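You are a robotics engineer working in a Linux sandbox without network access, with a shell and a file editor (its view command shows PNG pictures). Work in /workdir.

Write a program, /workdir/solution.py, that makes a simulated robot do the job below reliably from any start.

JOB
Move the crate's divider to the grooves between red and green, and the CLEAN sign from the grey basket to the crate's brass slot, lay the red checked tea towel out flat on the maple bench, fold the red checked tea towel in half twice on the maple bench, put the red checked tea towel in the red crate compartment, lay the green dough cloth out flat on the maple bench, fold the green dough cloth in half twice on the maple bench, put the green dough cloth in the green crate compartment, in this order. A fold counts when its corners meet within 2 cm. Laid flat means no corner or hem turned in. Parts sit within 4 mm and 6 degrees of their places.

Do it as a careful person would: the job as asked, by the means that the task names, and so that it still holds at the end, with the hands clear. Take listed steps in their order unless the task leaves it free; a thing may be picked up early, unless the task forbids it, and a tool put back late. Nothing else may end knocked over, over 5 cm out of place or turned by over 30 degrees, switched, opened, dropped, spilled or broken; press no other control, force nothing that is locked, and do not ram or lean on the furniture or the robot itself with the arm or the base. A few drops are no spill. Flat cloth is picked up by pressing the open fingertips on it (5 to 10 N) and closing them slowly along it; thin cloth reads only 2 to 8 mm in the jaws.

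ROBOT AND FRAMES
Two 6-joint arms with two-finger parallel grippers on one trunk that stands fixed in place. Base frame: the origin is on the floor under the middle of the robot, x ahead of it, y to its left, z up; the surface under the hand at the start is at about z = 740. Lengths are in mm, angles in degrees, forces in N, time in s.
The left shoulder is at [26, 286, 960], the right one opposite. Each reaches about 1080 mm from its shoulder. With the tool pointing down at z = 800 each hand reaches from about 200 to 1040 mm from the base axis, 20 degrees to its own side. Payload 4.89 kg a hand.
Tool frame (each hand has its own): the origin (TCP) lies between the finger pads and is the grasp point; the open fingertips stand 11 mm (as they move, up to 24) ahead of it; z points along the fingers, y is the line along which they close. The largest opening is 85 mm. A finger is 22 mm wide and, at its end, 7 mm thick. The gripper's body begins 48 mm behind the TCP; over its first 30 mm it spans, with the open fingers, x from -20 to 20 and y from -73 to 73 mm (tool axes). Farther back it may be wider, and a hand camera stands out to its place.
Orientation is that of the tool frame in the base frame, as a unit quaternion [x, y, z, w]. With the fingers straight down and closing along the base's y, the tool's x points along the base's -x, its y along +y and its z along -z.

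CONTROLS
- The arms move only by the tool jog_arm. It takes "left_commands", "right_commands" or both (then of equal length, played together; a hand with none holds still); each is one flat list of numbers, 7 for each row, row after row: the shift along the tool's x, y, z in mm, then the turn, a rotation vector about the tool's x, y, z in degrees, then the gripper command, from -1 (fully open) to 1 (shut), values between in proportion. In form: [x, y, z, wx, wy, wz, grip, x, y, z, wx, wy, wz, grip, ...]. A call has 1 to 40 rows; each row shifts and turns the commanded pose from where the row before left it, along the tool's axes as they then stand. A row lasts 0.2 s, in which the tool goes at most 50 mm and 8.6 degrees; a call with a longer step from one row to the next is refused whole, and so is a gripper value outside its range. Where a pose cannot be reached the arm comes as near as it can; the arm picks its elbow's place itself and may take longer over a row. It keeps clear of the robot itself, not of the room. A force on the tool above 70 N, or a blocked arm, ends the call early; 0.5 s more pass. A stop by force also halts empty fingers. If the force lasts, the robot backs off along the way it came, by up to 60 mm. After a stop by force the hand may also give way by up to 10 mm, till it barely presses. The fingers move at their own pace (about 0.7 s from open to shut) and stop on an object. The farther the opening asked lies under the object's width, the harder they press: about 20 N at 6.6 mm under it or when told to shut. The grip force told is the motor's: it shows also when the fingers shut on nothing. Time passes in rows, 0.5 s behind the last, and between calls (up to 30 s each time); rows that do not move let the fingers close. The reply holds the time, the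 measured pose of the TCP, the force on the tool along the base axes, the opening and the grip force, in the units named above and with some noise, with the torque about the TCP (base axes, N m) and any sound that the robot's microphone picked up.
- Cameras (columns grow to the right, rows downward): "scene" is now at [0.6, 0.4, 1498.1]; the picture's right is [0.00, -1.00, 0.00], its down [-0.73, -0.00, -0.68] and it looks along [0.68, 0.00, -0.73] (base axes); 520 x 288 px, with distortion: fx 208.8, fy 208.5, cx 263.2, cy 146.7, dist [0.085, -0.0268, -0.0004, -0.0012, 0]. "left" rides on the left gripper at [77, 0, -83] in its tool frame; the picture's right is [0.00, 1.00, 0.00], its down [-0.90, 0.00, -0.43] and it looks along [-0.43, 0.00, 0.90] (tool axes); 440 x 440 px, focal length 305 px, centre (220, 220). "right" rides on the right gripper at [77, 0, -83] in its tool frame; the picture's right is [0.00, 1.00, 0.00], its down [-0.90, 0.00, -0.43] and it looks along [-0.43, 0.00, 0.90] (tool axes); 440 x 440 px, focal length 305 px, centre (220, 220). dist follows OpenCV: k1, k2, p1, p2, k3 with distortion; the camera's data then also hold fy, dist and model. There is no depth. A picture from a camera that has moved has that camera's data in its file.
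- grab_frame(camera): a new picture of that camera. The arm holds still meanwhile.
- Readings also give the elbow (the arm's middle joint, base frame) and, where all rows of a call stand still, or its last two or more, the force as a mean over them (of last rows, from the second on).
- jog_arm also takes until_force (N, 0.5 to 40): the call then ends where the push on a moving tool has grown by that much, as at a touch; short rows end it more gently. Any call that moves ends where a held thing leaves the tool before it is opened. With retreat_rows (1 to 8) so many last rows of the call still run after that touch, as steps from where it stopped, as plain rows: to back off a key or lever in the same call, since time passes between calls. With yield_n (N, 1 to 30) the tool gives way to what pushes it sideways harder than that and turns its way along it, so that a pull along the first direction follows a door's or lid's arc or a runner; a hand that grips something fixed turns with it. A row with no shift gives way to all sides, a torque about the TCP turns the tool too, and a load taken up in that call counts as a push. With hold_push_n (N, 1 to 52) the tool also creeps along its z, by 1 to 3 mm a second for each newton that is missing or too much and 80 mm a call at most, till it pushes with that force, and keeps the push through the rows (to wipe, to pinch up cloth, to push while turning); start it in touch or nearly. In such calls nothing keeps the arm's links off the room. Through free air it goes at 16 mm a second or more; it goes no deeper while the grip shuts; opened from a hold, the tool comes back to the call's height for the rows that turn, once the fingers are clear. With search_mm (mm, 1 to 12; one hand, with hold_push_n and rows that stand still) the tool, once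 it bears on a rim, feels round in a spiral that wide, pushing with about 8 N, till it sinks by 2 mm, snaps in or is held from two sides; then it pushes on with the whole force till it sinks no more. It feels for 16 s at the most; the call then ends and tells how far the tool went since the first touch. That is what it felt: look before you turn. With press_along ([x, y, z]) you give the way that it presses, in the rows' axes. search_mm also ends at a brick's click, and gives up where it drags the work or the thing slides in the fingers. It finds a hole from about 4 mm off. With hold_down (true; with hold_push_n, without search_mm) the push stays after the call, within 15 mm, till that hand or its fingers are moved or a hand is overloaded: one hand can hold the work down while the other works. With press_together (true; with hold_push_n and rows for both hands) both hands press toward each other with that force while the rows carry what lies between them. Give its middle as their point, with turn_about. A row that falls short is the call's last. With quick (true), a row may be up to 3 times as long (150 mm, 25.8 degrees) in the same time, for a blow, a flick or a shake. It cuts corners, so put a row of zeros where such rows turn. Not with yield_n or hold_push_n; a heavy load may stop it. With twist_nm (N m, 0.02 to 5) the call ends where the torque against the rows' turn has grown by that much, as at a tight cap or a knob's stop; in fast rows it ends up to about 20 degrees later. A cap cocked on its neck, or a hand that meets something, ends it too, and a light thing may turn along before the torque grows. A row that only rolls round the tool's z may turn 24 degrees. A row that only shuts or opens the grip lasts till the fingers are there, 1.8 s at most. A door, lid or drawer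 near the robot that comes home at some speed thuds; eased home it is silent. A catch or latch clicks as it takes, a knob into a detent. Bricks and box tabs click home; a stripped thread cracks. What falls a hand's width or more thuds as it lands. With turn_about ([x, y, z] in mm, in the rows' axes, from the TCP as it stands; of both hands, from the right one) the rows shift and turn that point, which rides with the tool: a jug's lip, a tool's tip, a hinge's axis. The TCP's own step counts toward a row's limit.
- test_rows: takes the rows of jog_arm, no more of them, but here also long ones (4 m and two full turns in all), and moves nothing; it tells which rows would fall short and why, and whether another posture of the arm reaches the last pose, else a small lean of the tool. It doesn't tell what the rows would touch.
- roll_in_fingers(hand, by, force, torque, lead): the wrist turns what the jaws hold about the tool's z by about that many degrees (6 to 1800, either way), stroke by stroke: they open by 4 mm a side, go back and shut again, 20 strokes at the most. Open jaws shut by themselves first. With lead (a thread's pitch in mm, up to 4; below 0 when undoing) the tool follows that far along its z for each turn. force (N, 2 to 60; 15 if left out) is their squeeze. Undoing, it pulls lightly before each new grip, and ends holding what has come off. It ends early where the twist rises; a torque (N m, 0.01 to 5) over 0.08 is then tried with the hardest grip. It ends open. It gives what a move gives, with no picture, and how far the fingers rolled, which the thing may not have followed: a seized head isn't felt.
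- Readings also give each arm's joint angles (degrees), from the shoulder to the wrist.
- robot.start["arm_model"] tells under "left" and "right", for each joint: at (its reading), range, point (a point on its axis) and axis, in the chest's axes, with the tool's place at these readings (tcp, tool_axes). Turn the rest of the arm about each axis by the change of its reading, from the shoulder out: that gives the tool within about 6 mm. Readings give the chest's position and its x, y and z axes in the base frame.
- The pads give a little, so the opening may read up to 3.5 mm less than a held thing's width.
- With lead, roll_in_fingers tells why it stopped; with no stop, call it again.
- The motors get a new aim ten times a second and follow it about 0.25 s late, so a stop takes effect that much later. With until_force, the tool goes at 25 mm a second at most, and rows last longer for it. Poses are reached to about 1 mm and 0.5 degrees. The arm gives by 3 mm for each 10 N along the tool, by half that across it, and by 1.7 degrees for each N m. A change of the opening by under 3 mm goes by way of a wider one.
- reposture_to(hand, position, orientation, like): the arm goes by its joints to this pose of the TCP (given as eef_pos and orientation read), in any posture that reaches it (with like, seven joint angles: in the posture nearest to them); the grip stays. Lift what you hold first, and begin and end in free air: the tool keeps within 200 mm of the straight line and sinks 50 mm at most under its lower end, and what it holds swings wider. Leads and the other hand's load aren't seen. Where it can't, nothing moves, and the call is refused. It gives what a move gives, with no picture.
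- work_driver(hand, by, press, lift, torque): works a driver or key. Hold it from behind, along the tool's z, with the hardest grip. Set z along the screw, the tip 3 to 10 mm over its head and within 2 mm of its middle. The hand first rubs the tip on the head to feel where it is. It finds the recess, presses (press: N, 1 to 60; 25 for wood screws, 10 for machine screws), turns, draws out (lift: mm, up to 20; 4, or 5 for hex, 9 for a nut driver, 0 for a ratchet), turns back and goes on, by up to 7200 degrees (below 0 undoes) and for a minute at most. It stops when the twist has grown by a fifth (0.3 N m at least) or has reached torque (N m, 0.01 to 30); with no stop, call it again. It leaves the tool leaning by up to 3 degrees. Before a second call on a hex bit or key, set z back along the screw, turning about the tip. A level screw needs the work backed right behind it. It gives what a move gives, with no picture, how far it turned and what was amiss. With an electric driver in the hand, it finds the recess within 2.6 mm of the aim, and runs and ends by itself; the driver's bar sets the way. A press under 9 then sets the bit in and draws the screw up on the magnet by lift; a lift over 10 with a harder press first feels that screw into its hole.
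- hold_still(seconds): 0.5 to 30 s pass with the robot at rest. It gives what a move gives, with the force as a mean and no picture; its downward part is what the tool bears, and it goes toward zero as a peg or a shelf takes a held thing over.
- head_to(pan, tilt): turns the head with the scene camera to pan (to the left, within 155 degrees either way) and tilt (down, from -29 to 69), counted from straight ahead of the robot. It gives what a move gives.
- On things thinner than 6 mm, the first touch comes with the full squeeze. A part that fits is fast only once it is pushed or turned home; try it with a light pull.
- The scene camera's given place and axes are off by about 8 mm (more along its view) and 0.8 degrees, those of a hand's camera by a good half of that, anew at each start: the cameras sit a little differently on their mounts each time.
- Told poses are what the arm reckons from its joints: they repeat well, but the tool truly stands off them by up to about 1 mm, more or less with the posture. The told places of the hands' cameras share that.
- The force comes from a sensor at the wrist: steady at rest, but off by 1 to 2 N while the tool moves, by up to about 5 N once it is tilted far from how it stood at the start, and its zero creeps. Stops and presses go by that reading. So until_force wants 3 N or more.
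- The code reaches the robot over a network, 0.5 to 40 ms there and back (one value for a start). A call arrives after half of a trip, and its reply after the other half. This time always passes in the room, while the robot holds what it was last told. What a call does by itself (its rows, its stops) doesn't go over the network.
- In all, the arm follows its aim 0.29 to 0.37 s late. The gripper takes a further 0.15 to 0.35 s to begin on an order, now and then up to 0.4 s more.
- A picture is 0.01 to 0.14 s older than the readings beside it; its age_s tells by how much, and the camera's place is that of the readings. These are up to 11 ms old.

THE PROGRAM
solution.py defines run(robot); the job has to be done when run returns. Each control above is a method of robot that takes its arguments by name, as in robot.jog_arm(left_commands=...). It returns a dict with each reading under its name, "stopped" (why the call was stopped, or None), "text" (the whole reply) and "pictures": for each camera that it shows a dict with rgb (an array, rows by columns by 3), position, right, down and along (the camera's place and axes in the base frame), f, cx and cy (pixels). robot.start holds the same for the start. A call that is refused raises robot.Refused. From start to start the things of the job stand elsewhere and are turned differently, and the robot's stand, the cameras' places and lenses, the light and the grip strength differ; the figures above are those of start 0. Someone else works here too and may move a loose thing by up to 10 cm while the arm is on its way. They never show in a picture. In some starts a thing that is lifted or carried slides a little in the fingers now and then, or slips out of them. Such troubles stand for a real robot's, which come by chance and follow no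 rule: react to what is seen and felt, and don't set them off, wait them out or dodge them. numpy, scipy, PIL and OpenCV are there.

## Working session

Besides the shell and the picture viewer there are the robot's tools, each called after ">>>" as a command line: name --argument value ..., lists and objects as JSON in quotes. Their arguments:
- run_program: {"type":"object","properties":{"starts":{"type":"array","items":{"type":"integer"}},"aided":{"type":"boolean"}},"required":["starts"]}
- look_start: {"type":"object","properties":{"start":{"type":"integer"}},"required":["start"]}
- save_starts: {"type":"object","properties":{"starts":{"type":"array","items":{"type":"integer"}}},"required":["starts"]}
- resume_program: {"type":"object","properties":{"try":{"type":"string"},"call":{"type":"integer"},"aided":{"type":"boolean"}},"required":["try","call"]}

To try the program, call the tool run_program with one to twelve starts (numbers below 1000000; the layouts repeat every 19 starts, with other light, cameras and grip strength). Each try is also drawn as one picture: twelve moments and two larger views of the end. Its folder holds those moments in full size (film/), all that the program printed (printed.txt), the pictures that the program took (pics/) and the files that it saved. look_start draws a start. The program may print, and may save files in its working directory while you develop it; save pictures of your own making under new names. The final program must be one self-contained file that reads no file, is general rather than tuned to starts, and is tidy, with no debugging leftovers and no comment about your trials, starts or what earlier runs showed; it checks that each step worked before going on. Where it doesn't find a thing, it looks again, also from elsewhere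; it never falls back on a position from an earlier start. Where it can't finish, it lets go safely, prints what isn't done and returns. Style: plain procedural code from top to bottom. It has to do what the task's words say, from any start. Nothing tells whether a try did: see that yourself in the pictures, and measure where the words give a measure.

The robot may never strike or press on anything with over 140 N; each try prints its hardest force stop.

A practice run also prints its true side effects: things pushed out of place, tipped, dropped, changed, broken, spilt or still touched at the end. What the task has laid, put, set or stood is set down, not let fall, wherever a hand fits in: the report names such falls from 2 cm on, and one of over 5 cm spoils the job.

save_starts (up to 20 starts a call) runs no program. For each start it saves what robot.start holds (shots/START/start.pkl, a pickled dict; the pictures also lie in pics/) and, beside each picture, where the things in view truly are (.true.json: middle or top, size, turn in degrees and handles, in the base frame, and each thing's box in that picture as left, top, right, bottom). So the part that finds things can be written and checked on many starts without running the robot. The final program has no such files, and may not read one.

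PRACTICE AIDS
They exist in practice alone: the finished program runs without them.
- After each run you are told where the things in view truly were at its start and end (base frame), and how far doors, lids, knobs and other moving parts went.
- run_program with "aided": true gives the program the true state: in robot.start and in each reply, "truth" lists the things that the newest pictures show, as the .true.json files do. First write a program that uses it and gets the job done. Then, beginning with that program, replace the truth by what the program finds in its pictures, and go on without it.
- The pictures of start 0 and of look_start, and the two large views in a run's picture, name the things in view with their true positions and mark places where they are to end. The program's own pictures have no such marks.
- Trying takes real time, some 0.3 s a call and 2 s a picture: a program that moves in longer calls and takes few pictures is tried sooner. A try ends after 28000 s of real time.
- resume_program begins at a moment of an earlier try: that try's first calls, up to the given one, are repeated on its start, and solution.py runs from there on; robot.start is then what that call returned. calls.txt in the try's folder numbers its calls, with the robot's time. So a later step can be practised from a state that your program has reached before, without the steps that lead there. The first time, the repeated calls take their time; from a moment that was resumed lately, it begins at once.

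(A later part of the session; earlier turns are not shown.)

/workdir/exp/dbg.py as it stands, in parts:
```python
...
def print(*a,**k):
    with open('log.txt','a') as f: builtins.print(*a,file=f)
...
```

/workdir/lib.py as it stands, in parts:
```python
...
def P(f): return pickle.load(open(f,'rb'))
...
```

```bash
cd /workdir && cat exp/c4.py exp/dbg.py exp/e23.py mk.sh mkr.py sees.py pv.py t3.py lib.py mont.py
```

```text
def C(cloth): return np.array(T(cloth['name'])['own_corners'])
def spread(cloth):
    c=C(cloth); return round(max(gap(a,b) for a in c for b in c))
def report(tag,cloth,o):
    c=C(cloth); t=T(cloth['name']); q=corners_of(o)
    print('==',tag,'#%d t=%.0f real=%.0f'%(D['calls'],state['reply']['clock'],time.time()-D['t0']),'open',t['lies_open'],'top',t['top_z'],'sides',[round(gap(c[i],c[i-3])) for i in range(4)],'seen',[round(gap(q[i],q[i-3])) for i in range(4)],'area %.3f'%(area(o)/np.prod(cloth['size'])),'err',[round(min(gap(a,b[:2]) for b in c)) for a in q])
    return q
def seed(): return int(abs(sum(state['robot'].start['left_eef_pos'])*10))
def flatten(cloth):
    for _ in range(3):
        travel({'right':parked('right')}); g=basket_grips(find('basket'),cloth)
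        if pinch(g,42,FLOOR+3): break
    lay_out(g,cloth,180); o=see(cloth,500); q=report('first',cloth,o)
    for _ in range(2):
        g=edge_grips(q[1],q[2],o.mean(0))
        if pinch(g): break
    lay_out(g,cloth,0); o=see(cloth,500); return report('flat',cloth,o)
def let_go(g,lay,lean):
    if lean: follow([over(g,lay,0,z,lean,30) for z in (26,27,28)]+[over(g,lay,24,49,lean),over(g,lay,65,96)],100)
    else: set_jaws({h:45 for h in g},rest=0)
def fold1(cloth,q,w=38,bias=0,lean=0,drag=85):
    a,b=(q[0]+q[3])/2,(q[1]+q[2])/2; e=unit(b-a); lay=heading(e)+90; L=cloth['size'][0]/2-(w-36)/2
    g=pair(a+e*14-way(lay)*bias,b-e*14-way(lay)*bias); pinch(g,w)
    G=moved(g,state['work']+(0,105),90-lay); lay=90; H=18 if lean else 12; S=-L-drag
    follow([over(g,lay,0,L*.6),over(G,lay,S+L*.5,L+10),over(G,lay,S,L+5,lean/2)],150,rest=2)
    follow([over(G,lay,S+s,z,lean*k) for s,z,k in ((25,L-30,.5),(70,L-80,.6),(80,L-45,.7),(L+20,30,1),(L+40,H+2,1),(L+drag,H,1))],130)
    let_go(G,lay,lean); o=see(cloth,400); q=report('fold1',cloth,o)
    c=C(cloth); c=c[np.argsort(c[:,0])]; d=[(p[np.argmax(p[:,2])]-p[np.argmin(p[:,2])])*(1,-1,1) for p in (c[:2],c[2:])]
    print('## F1',cloth['name'][:3],(w,bias,lean),'top-bottom (x,protrude,z)',*d)
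    return q
def fold2(cloth,q,bias=3,drag=60):
    a,b=(q[0]+q[1])/2,(q[2]+q[3])/2; e=unit(b-a); lay=heading(e)-90; L=cloth['size'][1]/2-44
    g=pair(a+e*22-way(lay)*bias,b-e*16-way(lay)*bias); pinch_through(g); op=[opening(h) for h in g]
    G=moved(g,state['work']+(60,0),-lay); lay=0; S=-L-drag
    follow([over(g,lay,0,L*.5),over(G,lay,S+L*.5,L+20,12),over(G,lay,S,L+20,25)],130,rest=2)
    follow([over(G,lay,S+s,z,k) for s,z,k in ((25,L-25,25),(55,L-55,35),(L+10,22,45),(L+drag,18,45))],110)
    let_go(G,lay,45); o=see(cloth,330); q=report('fold2',cloth,o)
    c=C(cloth); c=c[np.argsort(c[:,2])]
    print('## F2',cloth['name'][:3],bias,op,'SPREAD',spread(cloth),*(c[1:]-c[0]))
    return q
def transfer(cloth,q,two=True,w=80,lean=45,drag=5):
    a,b=q[1],q[2]; e=unit(b-a); lay=heading(e)-90; back=way(lay)*(w/2-6); L=cloth['size'][1]/2-w/2+3
    g=pair(a+e*24-back,b-e*20-back) if two else {'right':(a+e*gap(a,b)*.33-back,tool(lay+90))}
    settle_on(g,w,BENCH+12); gather(g,0,5,4); op=[opening(h) for h in g]
    G=moved(g,state['work']+(40,0),-lay); lay=0; S=-L-drag
    follow([over(g,lay,-20,L*.4),over(G,lay,S+L*.5,L),over(G,lay,S,L+20,lean/2)],120,rest=3)
    follow([over(G,lay,S+s,z,lean*k) for s,z,k in ((25,L-30,.6),(55,L-60,.8),(L-5,28,1),(L+drag,18,1))],110)
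    let_go(G,lay,lean); o=see(cloth,330); q=report('moved',cloth,o)
    c=C(cloth); c=c[np.argsort(c[:,2])]
    print('## TR',cloth['name'][:3],(two,w,lean),op,'SPREAD',spread(cloth),*(c[1:]-c[0]))
    return q
def dump(cloth):
    g={'right':(state['cloth'],tool(0))}; settle_on(g,85,BENCH+20); gather(g,0,8,8); G=moved(g,world(state['crate'],(cloth['side']*70,0)))
    follow([over(g,0,0,400),over(G,0,0,400),over(G,0,0,60)],240); set_jaws({'right':60},rest=0)
def lag(tag,cloth=TOWEL):
    snap('right'); c=C(cloth); print('  lag',tag,[round(gap(c[i],c[i-3])) for i in range(4)],c[0]-c[3],c[1]-c[2],[opening(h) for h in HANDS])
def fold2b(cloth,q,how,bias=3,drag=60,lean=45,L=None,ins=(22,16)):
    a,b=(q[0]+q[1])/2,(q[2]+q[3])/2; e=unit(b-a); lay=heading(e)-90; L=L or cloth['size'][1]/2-44
    g=pair(a+e*ins[0]-way(lay)*bias,b-e*ins[1]-way(lay)*bias); how(g,{'left':g['left']},{'right':g['right']}); op=[opening(h) for h in g]
    G=moved(g,state['work']+(60,0),-lay); lay=0; S=-L-drag
    follow([over(g,lay,0,L*.6),over(G,lay,S+L*.5,L+20,lean/4),over(G,lay,S,L+20,lean/2)],130,rest=2); lag('hang',cloth)
    follow([over(G,lay,S+s,z,k*lean) for s,z,k in ((25,L-25,.55),(55,L-55,.8),(L+10,22,1),(L+drag,18,1))],110); lag('laid',cloth)
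    let_go(G,lay,lean); o=see(cloth,350); q=report('fold2',cloth,o)
    c=C(cloth); print('## F2',cloth['name'][:3],bias,op,'SPREAD',spread(cloth),*(c[1:]-c[0]))
    return q

# ---- development aids
import time, pickle, os, sys
ARM_MODEL={'left': {'at': [14.47, 18.26, 0.0, 79.54, 97.82, 89.97, 14.44], 'range': [[-170.0, 170.0], [-95.0, 112.0], [0.0, 0.0], [2.0, 164.0], [-66.0, 273.0], [-170.0, 170.0], [-175.0, 175.0]], 'point': [[60.0, 420.0, 0.0], [25.5, 286.4, 0.0], [25.5, 286.4, 0.0], [187.2, 380.0, 403.6], [563.2, 282.9, 350.4], [531.5, 160.0, 350.4], [628.4, 134.9, 250.5]], 'axis': [[0.0, 0.0, -1.0], [0.2498, 0.9683, 0.0], [0.0, 0.0, 0.0], [0.2498, 0.9683, 0.0], [-0.2498, -0.9683, 0.0], [0.9683, -0.2498, 0.0005], [-0.0003, 0.0007, 1.0]], 'slides': [False, False, False, False, False, False, False], 'tcp': [628.4, 134.8, 108.4], 'tool_axes': [[-1.0, 0.0005, -0.0003], [0.0005, 1.0, -0.0007], [0.0003, -0.0007, -1.0]]}, 'right': {'at': [-4.58, -6.0, 0.0, 110.67, 104.7, 89.98, -4.6], 'range': [[-170.0, 170.0], [-95.0, 112.0], [0.0, 0.0], [2.0, 164.0], [-66.0, 273.0], [-170.0, 170.0], [-175.0, 175.0]], 'point': [[60.0, -420.0, 0.0], [71.0, -282.4, 0.0], [71.0, -282.4, 0.0], [16.3, -409.5, 422.7], [394.3, -439.8, 323.4], [404.4, -313.2, 323.4], [504.1, -321.1, 223.4]], 'axis': [[0.0, 0.0, 1.0], [0.0798, 0.9968, 0.0], [0.0, 0.0, 0.0], [0.0798, 0.9968, 0.0], [-0.0798, -0.9968, 0.0], [-0.9968, 0.0798, -0.0004], [0.0004, 0.0002, -1.0]], 'slides': [False, False, False, False, False, False, False], 'tcp': [504.2, -321.1, 81.4], 'tool_axes': [[-1.0, -0.0004, -0.0004], [-0.0004, 1.0, 0.0002], [0.0004, 0.0002, -1.0]]}}
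D={'n':0,'calls':0,'truth':{},'t0':time.time(),'verbose':True}
np.set_printoptions(precision=1,suppress=True,linewidth=200)
class Spy:
    def __init__(s,r):
        s.r=r; s.start=dict(r.start); s.Refused=r.Refused
        s.start.setdefault('arm_model',ARM_MODEL); s.keep(s.start)
        if 'left_eef_pos' not in s.start: s.start.update({k:v for k,v in s.hold_still(seconds=0.5).items() if k!='pictures'})
    def keep(s,o):
        for t in o.get('truth') or []: D['truth'][t['name']]=t
    def __getattr__(s,n):
        def f(**k):
            t0=time.time(); o=getattr(s.r,n)(**k); s.keep(o); D['calls']+=1
            if n=='grab_frame':
                c=k['camera']; p=dict(o['pictures'][c]); p['truth']=o.get('truth'); p['cam']=c
                p['poses']={h:pose(h) for h in HANDS}; p['open']={h:opening(h) for h in HANDS}
                p['state']={a:b for a,b in state.items() if a not in('robot','reply')}
                p['who']=[sys._getframe(i).f_code.co_name for i in (1,2,3)]
                pickle.dump(p,open('p%03d_%s.pkl'%(D['calls'],c),'wb'))
                if D['verbose']: print('  #%d pic %s'%(D['calls'],c))
            elif n=='jog_arm' and (D['verbose'] or o['stopped'] or any('reach' in a for a in o)):
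                hs=[h for h in HANDS if h+'_commands' in k]
                extra={a:b for a,b in o.items() if not a.startswith(('left_','right_','chest','head','left joints','right joints')) and a not in('text','truth','pictures','clock','stopped')}
                print('  #%d jog %dr %.0fs t=%.0f'%(D['calls'],len(k[hs[0]+'_commands'])//7,time.time()-t0,o['clock']),*['%s %s F%s o%s g%s'%(h[0],o[h+'_eef_pos'],o[h+'_wrist_force'],o[h+'_opening'],o[h+'_gripper_force']) for h in hs],(o['stopped'] or '')[:70],[a[:50] for a in extra if not a.startswith('stopped')] or '')
            return o
        return f
def dwake(robot):
    robot=Spy(robot); wake(robot)
    for h in HANDS: state['width'][h]=0.0 if robot.start[h+'_gripper_force']>3 else min(85,robot.start[h+'_opening'])
    return robot
def T(n):
    return [v for k,v in D['truth'].items() if n in k][0]
def snap(c): return state['robot'].grab_frame(camera=c)['pictures'][c]
def tell(n):
    if D['truth']: print('  TRUTH',{k:v for k,v in T(n).items() if k not in('box','corners')})
def variant():
    return int(np.argmin([gap(p,state['robot'].start['left_eef_pos']) for p in [[628.4, 134.8, 1068.5], [600.3, 233.2, 1030.5], [543.5, 136.8, 1027.5], [630.9, 188.4, 1074.5], [628.2, 204.2, 1002.9], [554.3, 215.7, 988.9], [530.4, 179.8, 995.0], [544.7, 133.7, 1014.6], [544.3, 133.6, 1072.3], [628.3, 208.9, 1020.6], [627.1, 226.9, 1059.6], [540.0, 151.4, 1050.5]]]))
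import builtins, json
def print(*a,**k):
    with open('log.txt','a') as f: builtins.print(*a,file=f)
def rec(**k):
    with open('rec.jsonl','a') as f: f.write(json.dumps(k,default=lambda x:np.asarray(x).tolist())+'\n')
def TP(n):
    t=T(n); q=np.array([*t['centre'][:2],t['yaw']-90.]); return at(world(q,({'l':6.5,'b':-6.2}.get(n[0],0),0)),q[2])
def df(a,b): return np.array([*local(b,a[:2]),wrap(a[2]-b[2])])
def spy(*names):
    def short(x):
        if isinstance(x,dict): return 'pic' if 'rgb' in x else '{'+' '.join('%s:%s'%(k,short(v)) for k,v in x.items())[:260]+'}'
        if isinstance(x,np.ndarray): return ' '.join(str(x).split()) if x.size<=8 else 'arr'
        if isinstance(x,(list,tuple)): return '('+' '.join(short(v) for v in x[:6])+')'
        if callable(x): return ''
        return '%.2f'%x if isinstance(x,(float,np.floating)) else str(x)
    def wrapf(n,f):
        def g(*a,**k):
            r=f(*a,**k); print('> %s #%d t=%.0f'%(n,D['calls'],state['reply']['clock']),short(a)[:110],'->',short(r)); return r
        return g
    for n in names: globals()[n]=wrapf(n,globals()[n])
import traceback
def guarded(f):
    def run(robot):
        try: f(robot)
        except Exception: print('## CRASH',traceback.format_exc()[-900:])
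    return run
@guarded
def run(robot):
    robot=dwake(robot); D['verbose']=False; k=seed()
    spy('slide','pinch')
    survey(); make_room(); print('## work',state['work'],state['bench'],k%12)
    for cloth in (TOWEL,DOUGH_CLOTH):
        q=flatten(cloth); q=fold1(cloth,q,*[(38,0,0),(38,0,45),(60,5,45)][k%3]); q=fold2(cloth,q)
        q=transfer(cloth,q,True)
        if cloth is TOWEL: dump(cloth)
#!/bin/bash
cd /workdir; cat src/*.py exp/dbg.py exp/c4.py exp/$1.py > solution.py; python3 -m pyflakes solution.py 2>/dev/null | grep undefined; python3 -c "import ast;ast.parse(open('solution.py').read())"
# python3 mkr.py RUN START PIC < body
exec(open('/workdir/lib.py').read())
import base64,subprocess
p=P(glob.glob('/workdir/runs/%03d_start%s/p%03d_*.pkl'%(int(sys.argv[1]),sys.argv[2],int(sys.argv[3])))[0])
def lit(x): return 'np.array(%r)'%x.tolist() if isinstance(x,np.ndarray) else '{'+','.join('%r:%s'%(k,lit(v)) for k,v in x.items())+'}' if isinstance(x,dict) else repr(float(x) if isinstance(x,np.floating) else x)
body=''.join('    '+l for l in sys.stdin)
open('/workdir/exp/r.py','w').write("@guarded\ndef run(robot):\n    robot=dwake(robot); D['verbose']=False; state.update(%s)\n%s"%(lit(p['state']),body))
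subprocess.call(['/workdir/mk.sh','r'])
# python3 sees.py RUN starts(comma) first last cols size
exec(open('/workdir/lib.py').read())
run=int(sys.argv[1]); S=[int(x) for x in sys.argv[2].split(',')] if sys.argv[2]!='all' else None; idx=eval(sys.argv[3]); cols,size=map(int,sys.argv[4:6]); ims=[]
for d in dirs(run):
    if S and num(d) not in S: continue
    ps=[(f,p) for f in sorted(glob.glob(d+'/p*right.pkl')) for p in [P(f)] if 'see' in p['who']]
    for i in idx:
        if i>=len(ps): ims.append(np.zeros((size,size,3),np.uint8)); continue
        f,p=ps[i]; state.update(p['state']); p=remounted(p,state['mounts']['right']); r=(p['position'][2]-740-170)*.75+25
        cs=[(c,o) for c in (TOWEL,DOUGH_CLOTH) for o in [outline_in(p,c,state['cloth'])] if o is not None]
        m=(cs[0][1].min(0)+cs[0][1].max(0))/2 if cs else state['cloth']
        im,px=ortho(p,m,r,744,2*r/size,0)
        for c,o in cs: cv2.polylines(im,[np.array([px(q) for q in o])],True,(200,0,200),1)
        cv2.putText(im,'%d %s'%(num(d),f.split('/')[-1][:4]),(3,14),0,.5,(0,0,0),1); ims.append(im)
mont(ims,'/workdir/v/m.png',cols,size)
# python3 pv.py GLOB cols size
exec(open('/workdir/lib.py').read())
fs=[f for g in sys.argv[3:] for f in sorted(glob.glob(g))]
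mont([marked(P(f),.8) for f in fs],'/workdir/v/m.png',int(sys.argv[1]),int(sys.argv[2]),[f.split('start')[1][:-4] for f in fs])
exec(open('lib.py').read())
for f in sorted(glob.glob(sys.argv[1]+'/p*.pkl')):
    p=P(f); t=TT(p,sys.argv[2]) 
    if t: c=np.array(t['own_corners']); pos,R=p['poses']['right']; print(f[-14:-4],(pos+R[:,2]*24).round(),*(c-pos-R[:,2]*24).astype(int),(p['poses']['left'][0]-pos).round())
import glob,pickle,sys,json,os
for f in sorted(glob.glob('/workdir/src/*.py')): exec(compile(open(f).read(),f,'exec'))
from mont import mont
np.set_printoptions(precision=1,suppress=True,linewidth=200)
def P(f): return pickle.load(open(f,'rb'))
def ortho(p,mid,reach,z=745,step=.5,lines=50):
    G=grid(mid,reach,z,step); im=sample(p,G)[::-1,::-1,::-1].copy()
    def px(q): return (int((mid[1]+reach-q[1])/step),int((mid[0]+reach-q[0])/step))
    if lines:
      for v in range(-1000,1300,lines):
        if abs(v-mid[0])<reach: y=px((v,0))[1]; cv2.line(im,(0,y),(9999,y),(255,255,0),1); cv2.putText(im,str(v),(2,y-2),0,.45,(0,0,0),1)
        if abs(v-mid[1])<reach: x=px((0,v))[0]; cv2.line(im,(x,0),(x,9999),(255,255,0),1); cv2.putText(im,str(v),(x+2,32),0,.45,(0,0,0),1)
    for t in p.get('truth') or []:
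        for i,c in enumerate(t.get('own_corners',[])): cv2.circle(im,px(c),4,(255,0,0),2); cv2.putText(im,str(i),px(c),0,.6,(255,0,0),2)
    return im,px
def marked(p,gamma=.7,s=2):
    im=cv2.resize((255*(p['rgb'][...,::-1]/255.)**gamma).astype(np.uint8),None,fx=s,fy=s,interpolation=cv2.INTER_CUBIC)
    for t in p.get('truth') or []:
        for i,c in enumerate(t.get('own_corners',[])): q=tuple(((project(p,c)+.5)*s).astype(int).tolist()); cv2.circle(im,q,3,(255,0,0),1); cv2.putText(im,str(i),q,0,.5,(255,0,0),1)
    return im
def layout(s):
    d={}
    for f in glob.glob('/workdir/shots/%d/pics/*.true.json'%(s%19)):
        for t in json.load(open(f))['things']: d[t['name']]=t
    return d
def TT(p,n):
    return ([t for t in (p.get('truth') or [] if 'rgb' in p else p.values()) if n in t['name']] or [None])[0]
def TP(p,n):
    t=TT(p,n); q=np.array([*t['centre'][:2],t['yaw']-90.]); return at(world(q,({'l':6.5,'b':-6.2}.get(n[0],0),0)),q[2])
def dirs(run): return sorted(glob.glob('/workdir/runs/%03d_*'%run),key=num)
def num(d): return int(d.split('start')[1].split('/')[0])
import sys,pickle,cv2,numpy as np,os
def load(f):
    if f.endswith('.pkl'): return pickle.load(open(f,'rb'))['rgb'][...,::-1].copy()
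    return cv2.imread(f)
def mont(ims,out,cols=4,size=480,names=None):
    T=[]
    for i,im in enumerate(ims):
        s=size/max(im.shape[:2]); im=cv2.resize(im,None,fx=s,fy=s,interpolation=cv2.INTER_CUBIC if s>1 else cv2.INTER_AREA)
        if im.ndim==2: im=cv2.cvtColor(im,cv2.COLOR_GRAY2BGR)
        if names:
            cv2.putText(im,names[i],(3,15),0,.5,(0,0,0),3);cv2.putText(im,names[i],(3,15),0,.5,(255,255,0),1)
        T.append(im)
    H=max(t.shape[0] for t in T); W=max(t.shape[1] for t in T)
    T=[np.pad(t,((0,H-t.shape[0]),(0,W-t.shape[1]),(0,0))) for t in T]
    cols=min(cols,len(T))
    while len(T)%cols: T.append(np.zeros_like(T[0]))
    cv2.imwrite(out,np.vstack([np.hstack(T[i:i+cols]) for i in range(0,len(T),cols)]))
if __name__=='__main__':
    fs=sys.argv[3:]
    mont([load(f) for f in fs],'/workdir/v/m.png',int(sys.argv[1]),int(sys.argv[2]),[os.path.basename(f)[:-4] for f in fs])
```

```bash
cd /workdir && cat src/c_find.py src/d_crate.py
```

```text
# ---------------------------------------------------------------- finding the bench, the crate and the basket
# A place is (x, y, heading). The crate's lies between the middle grooves and points to the green end;
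# the basket's lies in its middle and points to the sign's pocket.

FLOOR, CRATE_RIM, BASKET_RIM = 746.0, 790.0, 795.0
RED, GREEN = -1, 1
CRATE_ENDS = {RED: 200.0, GREEN: 176.0}
CRATE_SIDE = 122.0
CRATE_WALL = 7.0
BASKET_HALF = np.array([192.3, 117.5])
STRIP, END_GROOVES = 10.0, -174.0
SLOT, POCKET = 188.5, 199.2
DIVIDER_HALF, DIVIDER_TOP, SIGN_TOP = 120.5, 812.0, 816.0
GREENNESS, REDNESS, WARMTH = np.array([-1, 1, 0]), np.array([1, -2, 1]), np.array([1, 0, -1])


def hue(rgb, kind):
    """How strongly each pixel has a kind of colour, whatever its brightness."""
    return (rgb @ kind.astype(np.float32)) / (rgb.sum(axis=-1, dtype=np.float32) + 30)


def is_green(rgb):
    return (hue(rgb, GREENNESS) > 0.035) & (rgb[..., 1] > 1.08 * rgb[..., 2])


def is_red(rgb):
    return (hue(rgb, REDNESS) > 0.16) & (rgb[..., 2] > 0.4 * rgb[..., 1])


def is_wood(rgb):
    plain = (hue(rgb, GREENNESS) < -0.02) & (hue(rgb, REDNESS) < 0.06) & (rgb[..., 0] > 50)
    return plain & (hue(rgb, WARMTH) > 0.55 * np.median(hue(rgb, WARMTH)[plain] if plain.any() else 1))


def within(points, half):
    return (np.abs(points) < half).all(axis=-1)


def search(picture, middle, reach, z, angles, layers, stencils):
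    """Place at which stencils best match layers of the picture seen from above, and the share that matches."""
    table = grid(middle, reach + 270, z, 6)
    seen = [layer.astype(np.float32) for layer in layers(sample(picture, table))]
    best = (-np.inf, None)
    for angle in angles:
        shapes = [shape.astype(np.float32) for shape in
                  stencils(local(np.array([0, 0, angle]), grid((0, 0), 270, z, 6)[..., :2]))]
        score = sum(cv2.matchTemplate(layer, shape, cv2.TM_CCORR) for layer, shape in zip(seen, shapes))
        row, column = np.unravel_index(score.argmax(), score.shape)
        share = score.max() / sum(shape.clip(0).sum() for shape in shapes)
        if share > best[0]:
            best = (share, at(table[row + 45, column + 45], angle))
    return best[1], best[0]


def crate_stencils(points):
    inside = np.array([CRATE_ENDS[GREEN], CRATE_SIDE])
    return [2.0 * (within(points, inside) & (side * points[..., 0] > 0)) - within(points, inside + 35)
            for side in (GREEN, RED)]


def basket_stencils(points):
    return [1.0 * within(points, BASKET_HALF + 22) - 2.0 * within(points, BASKET_HALF) + 0.9 * within(points, BASKET_HALF - 25)]


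def crate_edges(eye):
    """Rows (u, v, z, outward u, outward v, colour) on the outlines of the painted floors, as seen from a place."""
    width = CRATE_SIDE
    rows = []
    for side, length in CRATE_ENDS.items():
        for v in np.arange(-108, 109, 6):
            if state["divider"] is None or side * state["divider"] < 50:
                rows.append((side * length, v, FLOOR if side * eye[0] < length else CRATE_RIM, side, 0, side))
            if state["divider"] == END_GROOVES or side * eye[0] > 25:
                rows.append((side * STRIP, v, FLOOR, -side, 0, side))
        for u, wall in itertools.product(np.arange(24, 150, 5), (1, -1)):
            rows.append((side * u, wall * width, FLOOR if wall * eye[1] < width else CRATE_RIM, 0, wall, side))
    return np.array(rows, float)


def basket_edges(eye):
    """Rows like those of the crate, on the outline of the basket's rim against the bench."""
    length, width = BASKET_HALF
    rows = []
    for side in (1, -1):
        if side * eye[1] < width + 20:
            rows += [(u, side * width, BASKET_RIM, 0, side, 0) for u in np.arange(-160, 161, 8)]
        if side * eye[0] < length + 20:
            rows += [(side * length, v, BASKET_RIM, side, 0, 0) for v in np.arange(-88, 89, 4) if side < 0 or abs(v) > 44]
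    return np.array(rows, float)


def trace(picture, place, edges, span):
    """Those edges that show within a span of where a place puts them, and their pixels."""
    steps = np.linspace(-span - 4, span + 4, 81)
    lines = world(place, edges[:, None, :2] + edges[:, None, 3:5] * steps[:, None])
    lines = np.dstack([lines, np.repeat(edges[:, 2:3], len(steps), axis=1)])
    rgb = sample(picture, lines, picture["rgb"].astype(np.float32))
    colour = edges[:, 5:]
    light = rgb.sum(axis=-1).mean(axis=1, keepdims=True) + 30
    value = np.select([colour > 0, colour < 0], [rgb @ GREENNESS / light, rgb @ REDNESS / light], -hue(rgb, WARMTH))
    pitch = steps[1] - steps[0]
    fall = -ndimage.gaussian_filter1d(value, 1.5 / pitch, order=1, mode="nearest") / pitch
    peak = fall[:, 1:-1].argmax(axis=1) + 1
    before, top, after = (fall[np.arange(len(edges)), peak + k] for k in (-1, 0, 1))
    offset = steps[peak] + pitch * np.clip((after - before) / (4 * top - 2 * before - 2 * after + 1e-9), -1, 1)
    good = (top > 0.012) & (np.abs(offset) < span) & (rgb.max(axis=-1).min(axis=1) > 5)
    found = np.column_stack([world(place, edges[:, :2] + edges[:, 3:5] * offset[:, None]), edges[:, 2]])
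    return edges[good], project(picture, found[good])


def fit(pictures, place, outline, remount=False):
    """Refine a place, and on request the mounting of the camera, so that an outline matches the pictures."""
    def misses(values, traces):
        error = values[3:] if remount else np.zeros(6)
        parts = [error / [15, 15, 15, 1.5, 1.5, 1.5] * span / 3, (values[:3] - place) / 200]
        for picture, (edges, pixels) in zip(pictures, traces):
            if len(edges):
                points = local(values[:3], on_level(remounted(picture, error), pixels, edges[:, 2:3]))
                parts.append(((points - edges[:, :2]) * edges[:, 3:5]).sum(axis=1))
        return np.concatenate(parts)

    values = np.concatenate([place, np.zeros(6 * remount)])
    for span in (24, 14, 6, 3):
        seen = [remounted(picture, values[3:]) if remount else picture for picture in pictures]
        models = [outline(local(values[:3], picture["position"][:2])) for picture in seen]
        traces = [trace(picture, values[:3], edges, span) for picture, edges in zip(seen, models)]
        values = optimize.least_squares(misses, values, args=(traces,), loss="cauchy", f_scale=span / 5).x
    shown = sum(within(project(picture, np.column_stack([world(values[:3], edges[:, :2]), edges[:, 2]])) - 220, 215).sum()
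                for picture, edges in zip(seen, models))
    share = (np.abs(misses(values, traces)[9:]) < 2.5).sum() / max(shown, 80)
    return values[:3], values[3:], share


def crate_in(picture, middle, reach):
    """Rough place of the crate in a picture, or None."""
    place, share = search(picture, middle, reach, FLOOR + 8, range(0, 360, 5),
                          lambda rgb: (is_green(rgb), is_red(rgb)), crate_stencils)
    return place if share > 0.3 else None


def basket_in(picture, middle, reach):
    """Rough place of the basket in a picture, or None."""
    place, share = search(picture, middle, reach, BASKET_RIM - 10, range(90, 270, 4),
                          lambda rgb: (is_wood(rgb),), basket_stencils)
    return place if share > 0.15 else None


def bench_in(picture, crate):
    """x of the bench's near edge and y of its right edge, or None."""
    table = grid((750, -100), 900, BENCH, 5)
    rgb = sample(picture, table)
    wood = is_wood(rgb) & (rgb[..., 0] > 0.62 * np.median(rgb[130:170, 170:230, 0]))
    wood |= within(local(crate, table[..., :2]), (215, 140))
    stencil = np.full((56, 136), -2.0, np.float32)
    stencil[16:, 16:] = 1
    score = cv2.matchTemplate(wood.astype(np.float32), stencil, cv2.TM_CCORR)[:140, :150]
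    row, column = np.unravel_index(score.argmax(), score.shape)
    return table[row + 16, column + 16, :2] if score.max() > 0.25 * (stencil > 0).sum() else None


def divider_in(picture, crate):
    """In which grooves the divider stands, as u along the crate, or None."""
    def band(us, z, half):
        return sample(picture, np.array([[at(world(crate, (u, v)), z) for v in np.linspace(-half, half, 19)] for u in us]))

    if not is_red(band([END_GROOVES - 8, END_GROOVES - 14], FLOOR, 90)).mean() > 0.4:
        return END_GROOVES
    plate, strip = band([0], CRATE_RIM, 100), band([-STRIP + 3, STRIP - 3], FLOOR, 100)
    floors = is_red(band([-30, -50], FLOOR, 90)).mean() + is_green(band([30, 50], FLOOR, 90)).mean()
    return 0 if floors > 1.6 and np.median(plate[..., 1]) < 0.9 * np.median(strip[..., 1], axis=1).max() else None


THINGS = {"crate": ("right", crate_in, crate_edges), "basket": ("left", basket_in, basket_edges)}


def overview():
    """Rough places of the bench's corner, the crate and the basket, from the head's camera."""
    for pan, aside in ((None, 400), (0, 330), (-20, 450), (20, 450)):
        travel({hand: (at((600, side * aside), 1200), tool()) for hand, side in zip(HANDS, (1, -1))}, OPEN, rest=1)
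        if pan is not None:
            state["robot"].head_to(pan=pan, tilt=48)
        picture = photo("scene")
        found = {"crate": crate_in(picture, (750, -100), 500), "basket": basket_in(picture, (650, 330), 330)}
        found["bench"] = None if found["crate"] is None else bench_in(picture, found["crate"])
        if all(place is not None for place in found.values()):
            return found
    raise RuntimeError("the " + " and the ".join(name for name in found if found[name] is None) + " cannot be seen")


def survey():
    """Find the bench, the crate and the basket, and learn from them how the hands' cameras sit."""
    for extra in (0, 60, 120):
        rough = overview()
        state["divider"] = END_GROOVES
        pictures = {name: [] for name in THINGS}
        for yaw, distance, aside in ((-70, 510, 0), (0, 340, 100), (0, 340, -100), (70, 450, 0)):
            travel({hand: viewpoint(hand, at(rough[name][:2] + (aside, 0), 765), distance + extra, yaw)
                    for name, (hand, _, _) in THINGS.items()}, rest=2)
            for name, (hand, _, _) in THINGS.items():
                state["mounts"][hand] = np.zeros(6)
                pictures[name].append(photo(hand))
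        shares = []
        for name, (hand, finder, outline) in THINGS.items():
            place = finder(pictures[name][0], rough[name], 130)
            state[name], state["mounts"][hand], share = fit(
                pictures[name], rough[name] if place is None else place, outline, remount=True)
            shares.append(share)
        if min(shares) > 0.8:
            state["bench"] = rough["bench"] + (state["crate"] - rough["crate"])[:2]
            state["homes"] = {name: state[name] for name in THINGS}
            return
    raise RuntimeError("the crate and the basket cannot be measured")


def find(name):
    """Look for the crate or the basket from above and note its place. Gives the picture."""
    hand, finder, outline = THINGS[name]
    middle = state[name]
    for yaw, distance in ((0, 440), (50, 520), (-50, 500), (0, 480)):
        picture = look(hand, at(middle, 765), distance, yaw)
        place = finder(picture, middle, 150)
        if place is not None:
            place, _, share = fit([picture], place, outline)
            if share > 0.4 and gap(place[:2], middle[:2]) < 60:
                state[name] = place
                return picture
        middle = overview()[name] if place is None else place
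    raise RuntimeError(f"the {name} cannot be found")


# ---------------------------------------------------------------- making room, the divider and the sign

def lower(hand, z, push=6.0):
    """Lower a hand to a height, or until it touches something. Gives the height that it reached."""
    move({hand: [(at(pose(hand)[0], z), None, None)]}, speed=25, until_force=push)
    return pose(hand)[0][2]


def rise(hand, z=CLEAR, width=None):
    move({hand: [(at(pose(hand)[0], z), None, width)]}, speed=140)


def take(hand, position, orientation, width, clearance):
    """Come down over a thin upright plate and shut on it. Tells whether it is held."""
    travel({hand: (position + UP * clearance, orientation)}, width, rest=2)
    if lower(hand, position[2]) < position[2] + 3:
        set_jaws({hand: 0}, rest=0)
        if 1 < opening(hand) < 11:
            return True
        set_jaws({hand: width}, rest=0)
    rise(hand)
    return False


def slide(name, goal):
    """Slide the crate or the basket over the bench to a place, holding it by a long wall."""
    hand = THINGS[name][0]
    side, rim, spots = {"crate": (CRATE_SIDE + CRATE_WALL / 2, CRATE_RIM, (-130, -85, -38, 38, 85, 130)),
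                        "basket": (BASKET_HALF[1] - 2, BASKET_RIM, (0, 60, 120))}[name]
    for _ in range(4):
        change = at(goal[:2] - state[name][:2], wrap(goal[2] - state[name][2]))
        if np.linalg.norm(change[:2]) < 15 and abs(change[2]) < 12:
            return
        count = int(max(np.linalg.norm(change[:2]) / 22, abs(change[2]) / 6)) + 1
        places = [state[name] + change * part for part in np.linspace(0, 1, count + 1)]
        plans = []
        for u, v, flip in itertools.product(spots, (side, -side), (0, 180)):
            path = [(at(world(place, (u, v)), rim + 6), tool(place[2] + flip), None) for place in places]
            ease = min(spare(hand, position + UP * 80, orientation) for position, orientation, _ in path)
            plans.append((min(ease, 30) * 10 - abs(u) - abs(wrap(places[0][2] + flip)) / 4 - abs(path[0][0][1]) / 9, path))
        path = max(plans, key=lambda plan: plan[0])[1]
        if take(hand, *path[0][:2], 26, 24):
            move({hand: path[1:]}, speed=130)
            set_jaws({hand: 26}, rest=0)
            state[name] = np.array(goal, float)
        find(name)
    raise RuntimeError(f"the {name} cannot be moved")


def upright(xy, z, yaws):
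    """Of some headings for the right hand's camera, that with which the arm stands best at a place."""
    return max(yaws, key=lambda yaw: spare("right", at(xy, z), tool(yaw)) - abs(wrap(yaw)) / 100)


def hover(u, flip, z):
    """Hold the right hand over the crate and find the crate from there."""
    for _ in range(3):
        crate = state["crate"]
        travel({"right": (at(world(crate, (u, 0)), z), tool(crate[2] + flip))}, rest=3)
        place, _, share = fit([photo("right")], crate, crate_edges)
        if share > 0.25:
            state["crate"] = place
            return
        travel({"right": viewpoint("right", at(crate, 765), 520)}, rest=2)
        picture = photo("right")
        place = crate_in(picture, crate, 150)
        if place is not None:
            state["crate"] = fit([picture], place, crate_edges)[0]
    raise RuntimeError("the crate cannot be found")


def ease_divider_in(flip, grip):
    """Work the held divider into the grooves, first one lower corner and then the other. Tells whether it went down."""
    crate = state["crate"]

    def held(u, v, z, tilt, yaw):
        twist = turn(UP * yaw) @ turn(at(way(crate[2]) * -tilt, 0))
        corner = at(world(crate, (u, DIVIDER_HALF + v)), CRATE_RIM + z)
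        return corner + twist @ at(way(crate[2] - 90) * DIVIDER_HALF, grip - FLOOR), twist @ tool(crate[2] + flip), None

    sway = [1, -1] * 3 + [0]
    first = [held(5 * side, -2.5, z, 4.5, 0) for side, z in zip(sway, np.linspace(-2, -10, 7))]
    shove = [held(0, 4.5, -11, 4.5, 0), held(0, 3.2, -11, 4.5, 0)]
    second = [held(0, 3.2, -11, tilt, 1.3 * side) for side, tilt in zip(sway, np.linspace(2.2, 0, 7))]
    move({"right": [held(0, -2.5, 12, 4.5, 0)]}, speed=100)
    stopped = move({"right": first + shove + second}, speed=20, until_force=10)
    return not stopped and lower("right", grip - 3, 12) < grip + 8


def regrip_divider(flip, grip):
    """Stand the held divider aslant on the crate's floor and take it anew at the right height."""
    travel({"right": (at(world(state["crate"], (-90, 0)), grip + 35), tool(state["crate"][2] + flip + 25))}, height=grip + 90)
    lower("right", grip - 6, 10)
    set_jaws({"right": 13}, rest=0)
    lower("right", grip)
    set_jaws({"right": 0}, rest=0)


def feel_sign_in(grip):
    """Set the held sign down into the brass slot, trying places round about where it meets the rim."""
    crate = state["crate"]
    offsets = sorted(itertools.product((0, 1.4, -1.4, 2.8), (0, 2, -2, 4, -4, 6, -6)), key=lambda o: np.hypot(1.8 * o[0], o[1]))
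    for offset in offsets:
        move({"right": [(at(pose("right")[0], grip + 56), None, None),
                        (at(world(crate, np.add((SLOT, 0), offset)), grip + 56), tool(crate[2] - 90), None)]}, 100, rest=1)
        if opening("right") < 1:
            break
        if lower("right", grip - 2, 7) < grip + 22:
            return True
    return False


def height_of(spot, yaw, top):
    """Press lightly on an upright plate with shut fingers. Gives the height of what they met."""
    rise("right", pose("right")[0][2] + 45)
    move({"right": [(at(spot, pose("right")[0][2] - 1), tool(yaw), 0)]}, rest=3)
    z = lower("right", top + TIPS - 5, 5) - TIPS
    rise("right")
    return z


def move_divider():
    grip = DIVIDER_TOP - 12
    for _ in range(4):
        u = state["divider"] = divider_in(find("crate"), state["crate"])
        crate = state["crate"]
        flip = upright(crate, grip, (crate[2] + 90, crate[2] - 90)) - crate[2]
        if u is not None and take("right", at(world(crate, (u, 0)), grip), tool(crate[2] + flip), 22, 42):
            move({"right": [(pose("right")[0] + UP * 55, None, None)]}, speed=60)
            state["divider"] = None
            for _ in range(4):
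                hover(0, flip, grip + 125)
                if opening("right") < 2 or ease_divider_in(flip, grip):
                    break
                regrip_divider(flip, grip)
            set_jaws({"right": 22}, rest=0)
            state["divider"] = 0
            if abs(height_of(pose("right")[0], state["crate"][2] + flip, DIVIDER_TOP) - DIVIDER_TOP) < 3:
                return
    raise RuntimeError("the divider does not go into the grooves")


def sign_in(picture, basket):
    """Middle of the sign's top edge, or None."""
    table = np.array([[at(world(basket, (POCKET + u, v)), SIGN_TOP) for v in np.arange(-45, 45.1, 0.25)]
                      for u in np.arange(-8, 8.1, 0.25)])
    pale = sample(picture, table).min(axis=-1).astype(np.float32)
    stencil = np.pad(np.ones((17, 241), np.float32), ((10, 10), (24, 24)))
    score = cv2.matchTemplate(pale, stencil, cv2.TM_CCOEFF_NORMED)
    row, column = np.unravel_index(score.argmax(), score.shape)
    return table[row + 18, column + 144, :2] if score.max() > 0.5 else None


def move_sign():
    grip = BASKET_RIM + TIPS + 3
    for _ in range(4):
        goal = state["basket"].copy()
        while spare("right", at(world(goal, (POCKET, 0)) + (0, 40), grip + 110), tool(90)) < 10:
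            goal[1] -= 20
        slide("basket", goal)
        basket, crate = state["basket"], state["crate"]
        travel({"left": (at((640, 450), 1280), tool()),
                "right": (at(world(basket, (POCKET, 0)) + (0, 25), grip + 85), tool(basket[2] - 90))}, OPEN, rest=2)
        spot = sign_in(photo("right"), basket)
        if spot is not None and take("right", at(spot, grip), tool(basket[2] - 90), 24, 25):
            move({"right": [(pose("right")[0] + UP * 55, None, None)]}, speed=60)
            hover(SLOT, -90, grip + 120)
            feel_sign_in(grip)
            set_jaws({"right": 22}, rest=0)
            if abs(height_of(pose("right")[0], state["crate"][2] - 90, SIGN_TOP) - SIGN_TOP) < 3:
                return
        travel({"right": parked("right")})
        find("basket")
    raise RuntimeError("the sign does not go into the slot")
```

```bash
cd /workdir && ls runs | tail -20 && cat runs/035*/log.txt && python3 - <<'E'
exec(open('lib.py').read())
f=sorted(glob.glob('runs/035*/p*.pkl'))[-1]
for t in P(f)['truth']: print(t)
E
ls runs/035*/; cat runs/035*/printed.txt | head -30
```

```text
031_start34
031_start37
032_start21
032_start22
032_start23
032_start27
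032_start28
032_start31
032_start34
032_start37
033_start21
033_start23
033_start28
033_start31
033_start34
033_start37
034_start12
034_start15
034_start16
035_start12
== fold1 #2 t=137 real=191 open 0.52 top 757.0 sides [298, 6, 287, 15] seen [302, 203, 300, 209] area 0.497 err [2, 0, 198, 202]
  lag start [298, 6, 287, 15] [14. -5. -4.] [ 3.  5. -1.] [85.0, 85.0]
  lag O gathered [290, 5, 277, 16] [15. -3. -4.] [ 2.  4. -1.] [7.4, 85.0]
  lag O lifted [279, 5, 267, 16] [15. -1. -4.] [ 3.  4. -1.] [7.0, 85.0]
  lag M half [234, 5, 221, 16] [15. -4. -4.] [ 2.  5. -1.] [7.0, 38.6]
  lag M shut [220, 6, 197, 24] [24.  2. -4.] [ 1.  6. -1.] [7.0, 4.3]
  lag hang [37, 9, 32, 34] [  3.   2. -34.] [ 4.  8. -2.] [6.6, 3.9]
  lag laid [27, 10, 30, 5] [ 0.  5. -1.] [3. 9. 1.] [6.2, 3.9]
== fold2 #21 t=183 real=282 open 0.25 top 788.0 sides [28, 8, 32, 6] seen [151, 230, 142, 211] area 0.256 err [6, 114, 226, 202]
## F2 tea 3 [7.0, 4.3] SPREAD 33 [-28.   1.   1.] [-32.  -6.   0.] [ 0. -6.  1.]
{'name': 'linen crate', 'centre': [577.0, -441.0, 765.0], 'size': [258.0, 401.0, 50.0], 'yaw': 91.0, 'tilt': 0, 'foot_top_z': [740.0, 790.0]}
{'name': 'crate divider', 'centre': [409.0, -444.0, 779.0], 'size': [241.0, 6.0, 66.0], 'yaw': 91.0, 'tilt': 0, 'foot_top_z': [746.0, 812.0]}
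{'name': 'clean sign', 'centre': [357.0, 376.0, 781.0], 'size': [60.0, 4.0, 70.0], 'yaw': -89.0, 'tilt': 0, 'foot_top_z': [746.0, 816.0]}
{'name': 'red checked tea towel', 'centre': [625.0, -21.0, 751.0], 'corners': [[552.0, -118.0, 741.0], [683.0, -132.0, 776.0], [683.0, 77.0, 768.0], [556.0, 85.0, 753.0]], 'top_z': 788.0, 'own_corners': [[584.0, -112.0, 741.0], [556.0, -111.0, 742.0], [552.0, -118.0, 741.0], [584.0, -118.0, 742.0]], 'lies_open': 0.25}
{'name': 'maple bench', 'top': [710.0, 90.0, 740.0], 'size': [1360.0, 830.0], 'yaw': 90.0}
{'name': 'red crate compartment', 'top': [478.0, -443.0, 746.0], 'size': [244.0, 190.0], 'yaw': 91.0}
{'name': 'green dough cloth', 'centre': [469.0, 379.0, 757.0], 'corners': [[371.0, 472.0, 753.0], [376.0, 278.0, 745.0], [574.0, 285.0, 745.0], [562.0, 468.0, 745.0]], 'top_z': 799.0, 'own_corners': [[562.0, 468.0, 745.0], [371.0, 472.0, 753.0], [376.0, 278.0, 745.0], [574.0, 285.0, 745.0]], 'lies_open': 0.49}
{'name': 'green crate compartment', 'top': [676.0, -439.0, 746.0], 'size': [244.0, 166.0], 'yaw': 91.0}
{'name': 'grey wash basket', 'centre': [550.0, 379.0, 767.0], 'size': [235.0, 397.0, 55.0], 'yaw': -89.0, 'tilt': 0, 'foot_top_z': [740.0, 795.0]}
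calls.txt
film
film.png
log.txt
p002_right.pkl
p004_right.pkl
p007_right.pkl
p009_right.pkl
p012_right.pkl
p014_right.pkl
p016_right.pkl
p018_right.pkl
p021_right.pkl
pics
printed.txt
solution.py
```

```bash
cd /workdir && cut -c1-260 exp/r.py | tail -7; for d in runs/034_*; do echo $d; grep -E "^(==|##|> pinch)" $d/log.txt | cut -c1-170 | sed -e 's/({.*->/->/' ; done | head -60
```

```text
    q=report('fold1',TOWEL,see(TOWEL,400))
    def how(g,O,M):
        settle_on(g,85,BENCH+25); lag('start'); follow([over(O,0,0,0)],100)
        gather(O,0,5,4.5); lag('O gathered')
        follow([over(O,0,0,50)],100); lag('O lifted')
        follow([over(M,0,0,0)],100); gather(M,40,4.2,4.5); lag('M half'); gather(M,0,4.2,4.5); lag('M shut')
    fold2b(TOWEL,q,how)
runs/034_start12
## work [590.  -25.3] [ 282.4 -597.8] 0
> pinch #33 t=58 -> True
== first #39 t=81 real=117 open 0.73 top 780.0 sides [273, 364, 223, 362] seen [219, 370, 269, 387] area 0.704 err [7, 10, 3, 18]
> pinch #41 t=91 -> True
== flat #47 t=109 real=159 open 0.98 top 752.0 sides [289, 417, 278, 398] seen [270, 414, 293, 417] area 0.942 err [2, 21, 3, 2]
> pinch #49 t=122 -> True
== fold1 #54 t=136 real=196 open 0.52 top 757.0 sides [298, 6, 287, 15] seen [302, 203, 300, 209] area 0.497 err [2, 0, 198, 202]
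## F1 tea (38, 0, 0) top-bottom (x,protrude,z) [-3.  5.  1.] [-14.  -5.   4.]
== fold2 #63 t=174 real=280 open 0.28 top 768.0 sides [17, 12, 30, 26] seen [161, 215, 150, 218] area 0.270 err [4, 131, 245, 201]
## F2 tea 3 [4.3, 11.7] SPREAD 34 [-3.  5.  0.] [26. -1.  0.] [-3. 17.  2.]
== moved #70 t=210 real=380 open 0.28 top 770.0 sides [19, 14, 31, 26] seen [153, 224, 147, 218] area 0.263 err [4, 124, 244, 200]
## TR tea (True, 80, 45) [6.2, 6.2] SPREAD 39 [-6. 18.  0.] [-4.  4.  0.] [25. -6.  0.]
> pinch #79 t=242 -> True
== first #85 t=261 real=483 open 0.82 top 758.0 sides [154, 281, 195, 260] seen [225, 279, 209, 273] area 0.777 err [34, 1, 0, 55]
> pinch #88 t=272 -> False
> pinch #90 t=279 -> True
== flat #95 t=293 real=540 open 0.95 top 758.0 sides [271, 270, 253, 276] seen [252, 266, 268, 275] area 0.887 err [2, 3, 3, 3]
> pinch #97 t=305 -> True
== fold1 #102 t=319 real=575 open 0.51 top 762.0 sides [279, 22, 274, 12] seen [282, 134, 266, 133] area 0.482 err [4, 2, 113, 129]
## F1 dou (38, 0, 0) top-bottom (x,protrude,z) [11.  3.  5.] [ 0. -0.  0.]
== fold2 #111 t=354 real=663 open 0.3 top 766.0 sides [18, 26, 25, 18] seen [144, 152, 134, 134] area 0.256 err [2, 121, 177, 118]
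## F2 dou 3 [4.3, 4.3] SPREAD 42 [-35.  23.   1.] [-17.  19.   1.] [-23.  10.   3.]
== moved #119 t=382 real=741 open 0.29 top 774.0 sides [18, 40, 33, 23] seen [144, 154, 126, 145] area 0.266 err [3, 117, 172, 125]
## TR dou (True, 80, 45) [7.4, 5.9] SPREAD 53 [17. -6.  0.] [ 30. -44.   3.] [  9. -19.  10.]
runs/034_start15
## work [692.4 -89. ] [ 492.4 -598.1] 5
> pinch #40 t=72 -> True
== first #46 t=95 real=129 open 0.78 top 766.0 sides [277, 405, 150, 418] seen [217, 418, 277, 404] area 0.769 err [66, 2, 4, 12]
> pinch #48 t=110 -> True
== flat #53 t=125 real=175 open 0.95 top 761.0 sides [274, 413, 231, 415] seen [260, 417, 276, 418] area 0.915 err [30, 1, 2, 0]
> pinch #55 t=138 -> True
== fold1 #60 t=153 real=221 open 0.51 top 764.0 sides [270, 47, 290, 26] seen [317, 193, 297, 193] area 0.488 err [1, 2, 193, 190]
## F1 tea (60, 5, 45) top-bottom (x,protrude,z) [ 0. -0.  0.] [-25.   4.   5.]
== fold2 #72 t=200 real=321 open 0.27 top 779.0 sides [38, 45, 64, 2] seen [173, 216, 148, 200] area 0.268 err [1, 109, 211, 188]
## F2 tea 3 [4.8, 10.8] SPREAD 64 [-58.  24.   0.] [2. 1. 0.] [-15.  35.   4.]
== moved #79 t=234 real=403 open 0.25 top 777.0 sides [42, 46, 77, 11] seen [161, 219, 140, 199] area 0.250 err [2, 85, 203, 185]
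## TR tea (True, 80, 45) [4.0, 7.2] SPREAD 77 [-63.  23.   0.] [11.  1.  0.] [-19.  37.   5.]
> pinch #88 t=269 -> True
== first #94 t=287 real=513 open 0.81 top 760.0 sides [158, 281, 188, 269] seen [224, 280, 212, 271] area 0.768 err [36, 2, 1, 52]
> pinch #97 t=303 -> False
> pinch #99 t=315 -> True
== flat #105 t=329 real=583 open 0.39 top 781.0 sides [123, 185, 160, 176] seen [307, 60, 281, 62] area 0.340 err [66, 17, 47, 10]
> pinch #107 t=342 -> True
== fold1 #114 t=357 real=646 open 0.62 top 758.0 sides [201, 266, 268, 269] seen [269, 332, 68, 271] area 0.558 err [3, 4, 66, 2]
## F1 dou (60, 5, 45) top-bottom (x,protrude,z) [-141. -143.    8.] [ 198. -180.    6.]
== fold2 #125 t=398 real=732 open 0.41 top 769.0 sides [222, 153, 111, 257] seen [109, 319, 19, 355] area 0.361 err [5, 107, 18, 33]
## F2 dou 3 [4.8, 4.0] SPREAD 353 [  24. -151.    0.] [  4. -42.   0.] [114. 190.  17.]
== moved #136 t=429 real=794 open 0.43 top 771.0 sides [246, 168, 153, 254] seen [84, 336, 35, 361] area 0.379 err [7, 81, 10, 27]
## TR dou (True, 80, 45) [9.2, 3.6] SPREAD 370 [-120. -215.    0.] [ -49. -367.    0.] [-113. -228.    0.]
runs/034_start16
## work [590.  -24.9] [ 287.8 -693.8] 7
> pinch #33 t=54 -> True
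== first #39 t=77 real=102 open 0.77 top 784.0 sides [275, 348, 234, 417] seen [192, 417, 260, 384] area 0.738 err [46, 2, 2, 21]
> pinch #41 t=86 -> True
== flat #48 t=104 real=141 open 0.98 top 752.0 sides [289, 416, 284, 415] seen [285, 417, 290, 417] area 0.954 err [1, 3, 1, 2]
> pinch #50 t=112 -> True
== fold1 #55 t=126 real=174 open 0.54 top 768.0 sides [299, 24, 296, 21] seen [297, 204, 309, 218] area 0.521 err [2, 1, 183, 195]
## F1 tea (38, 0, 45) top-bottom (x,protrude,z) [  2. -24.   2.] [-5. 20.  1.]
== fold2 #66 t=166 real=260 open 0.3 top 768.0 sides [31, 49, 22, 39] seen [158, 225, 152, 226] area 0.281 err [5, 133, 231, 180]
```

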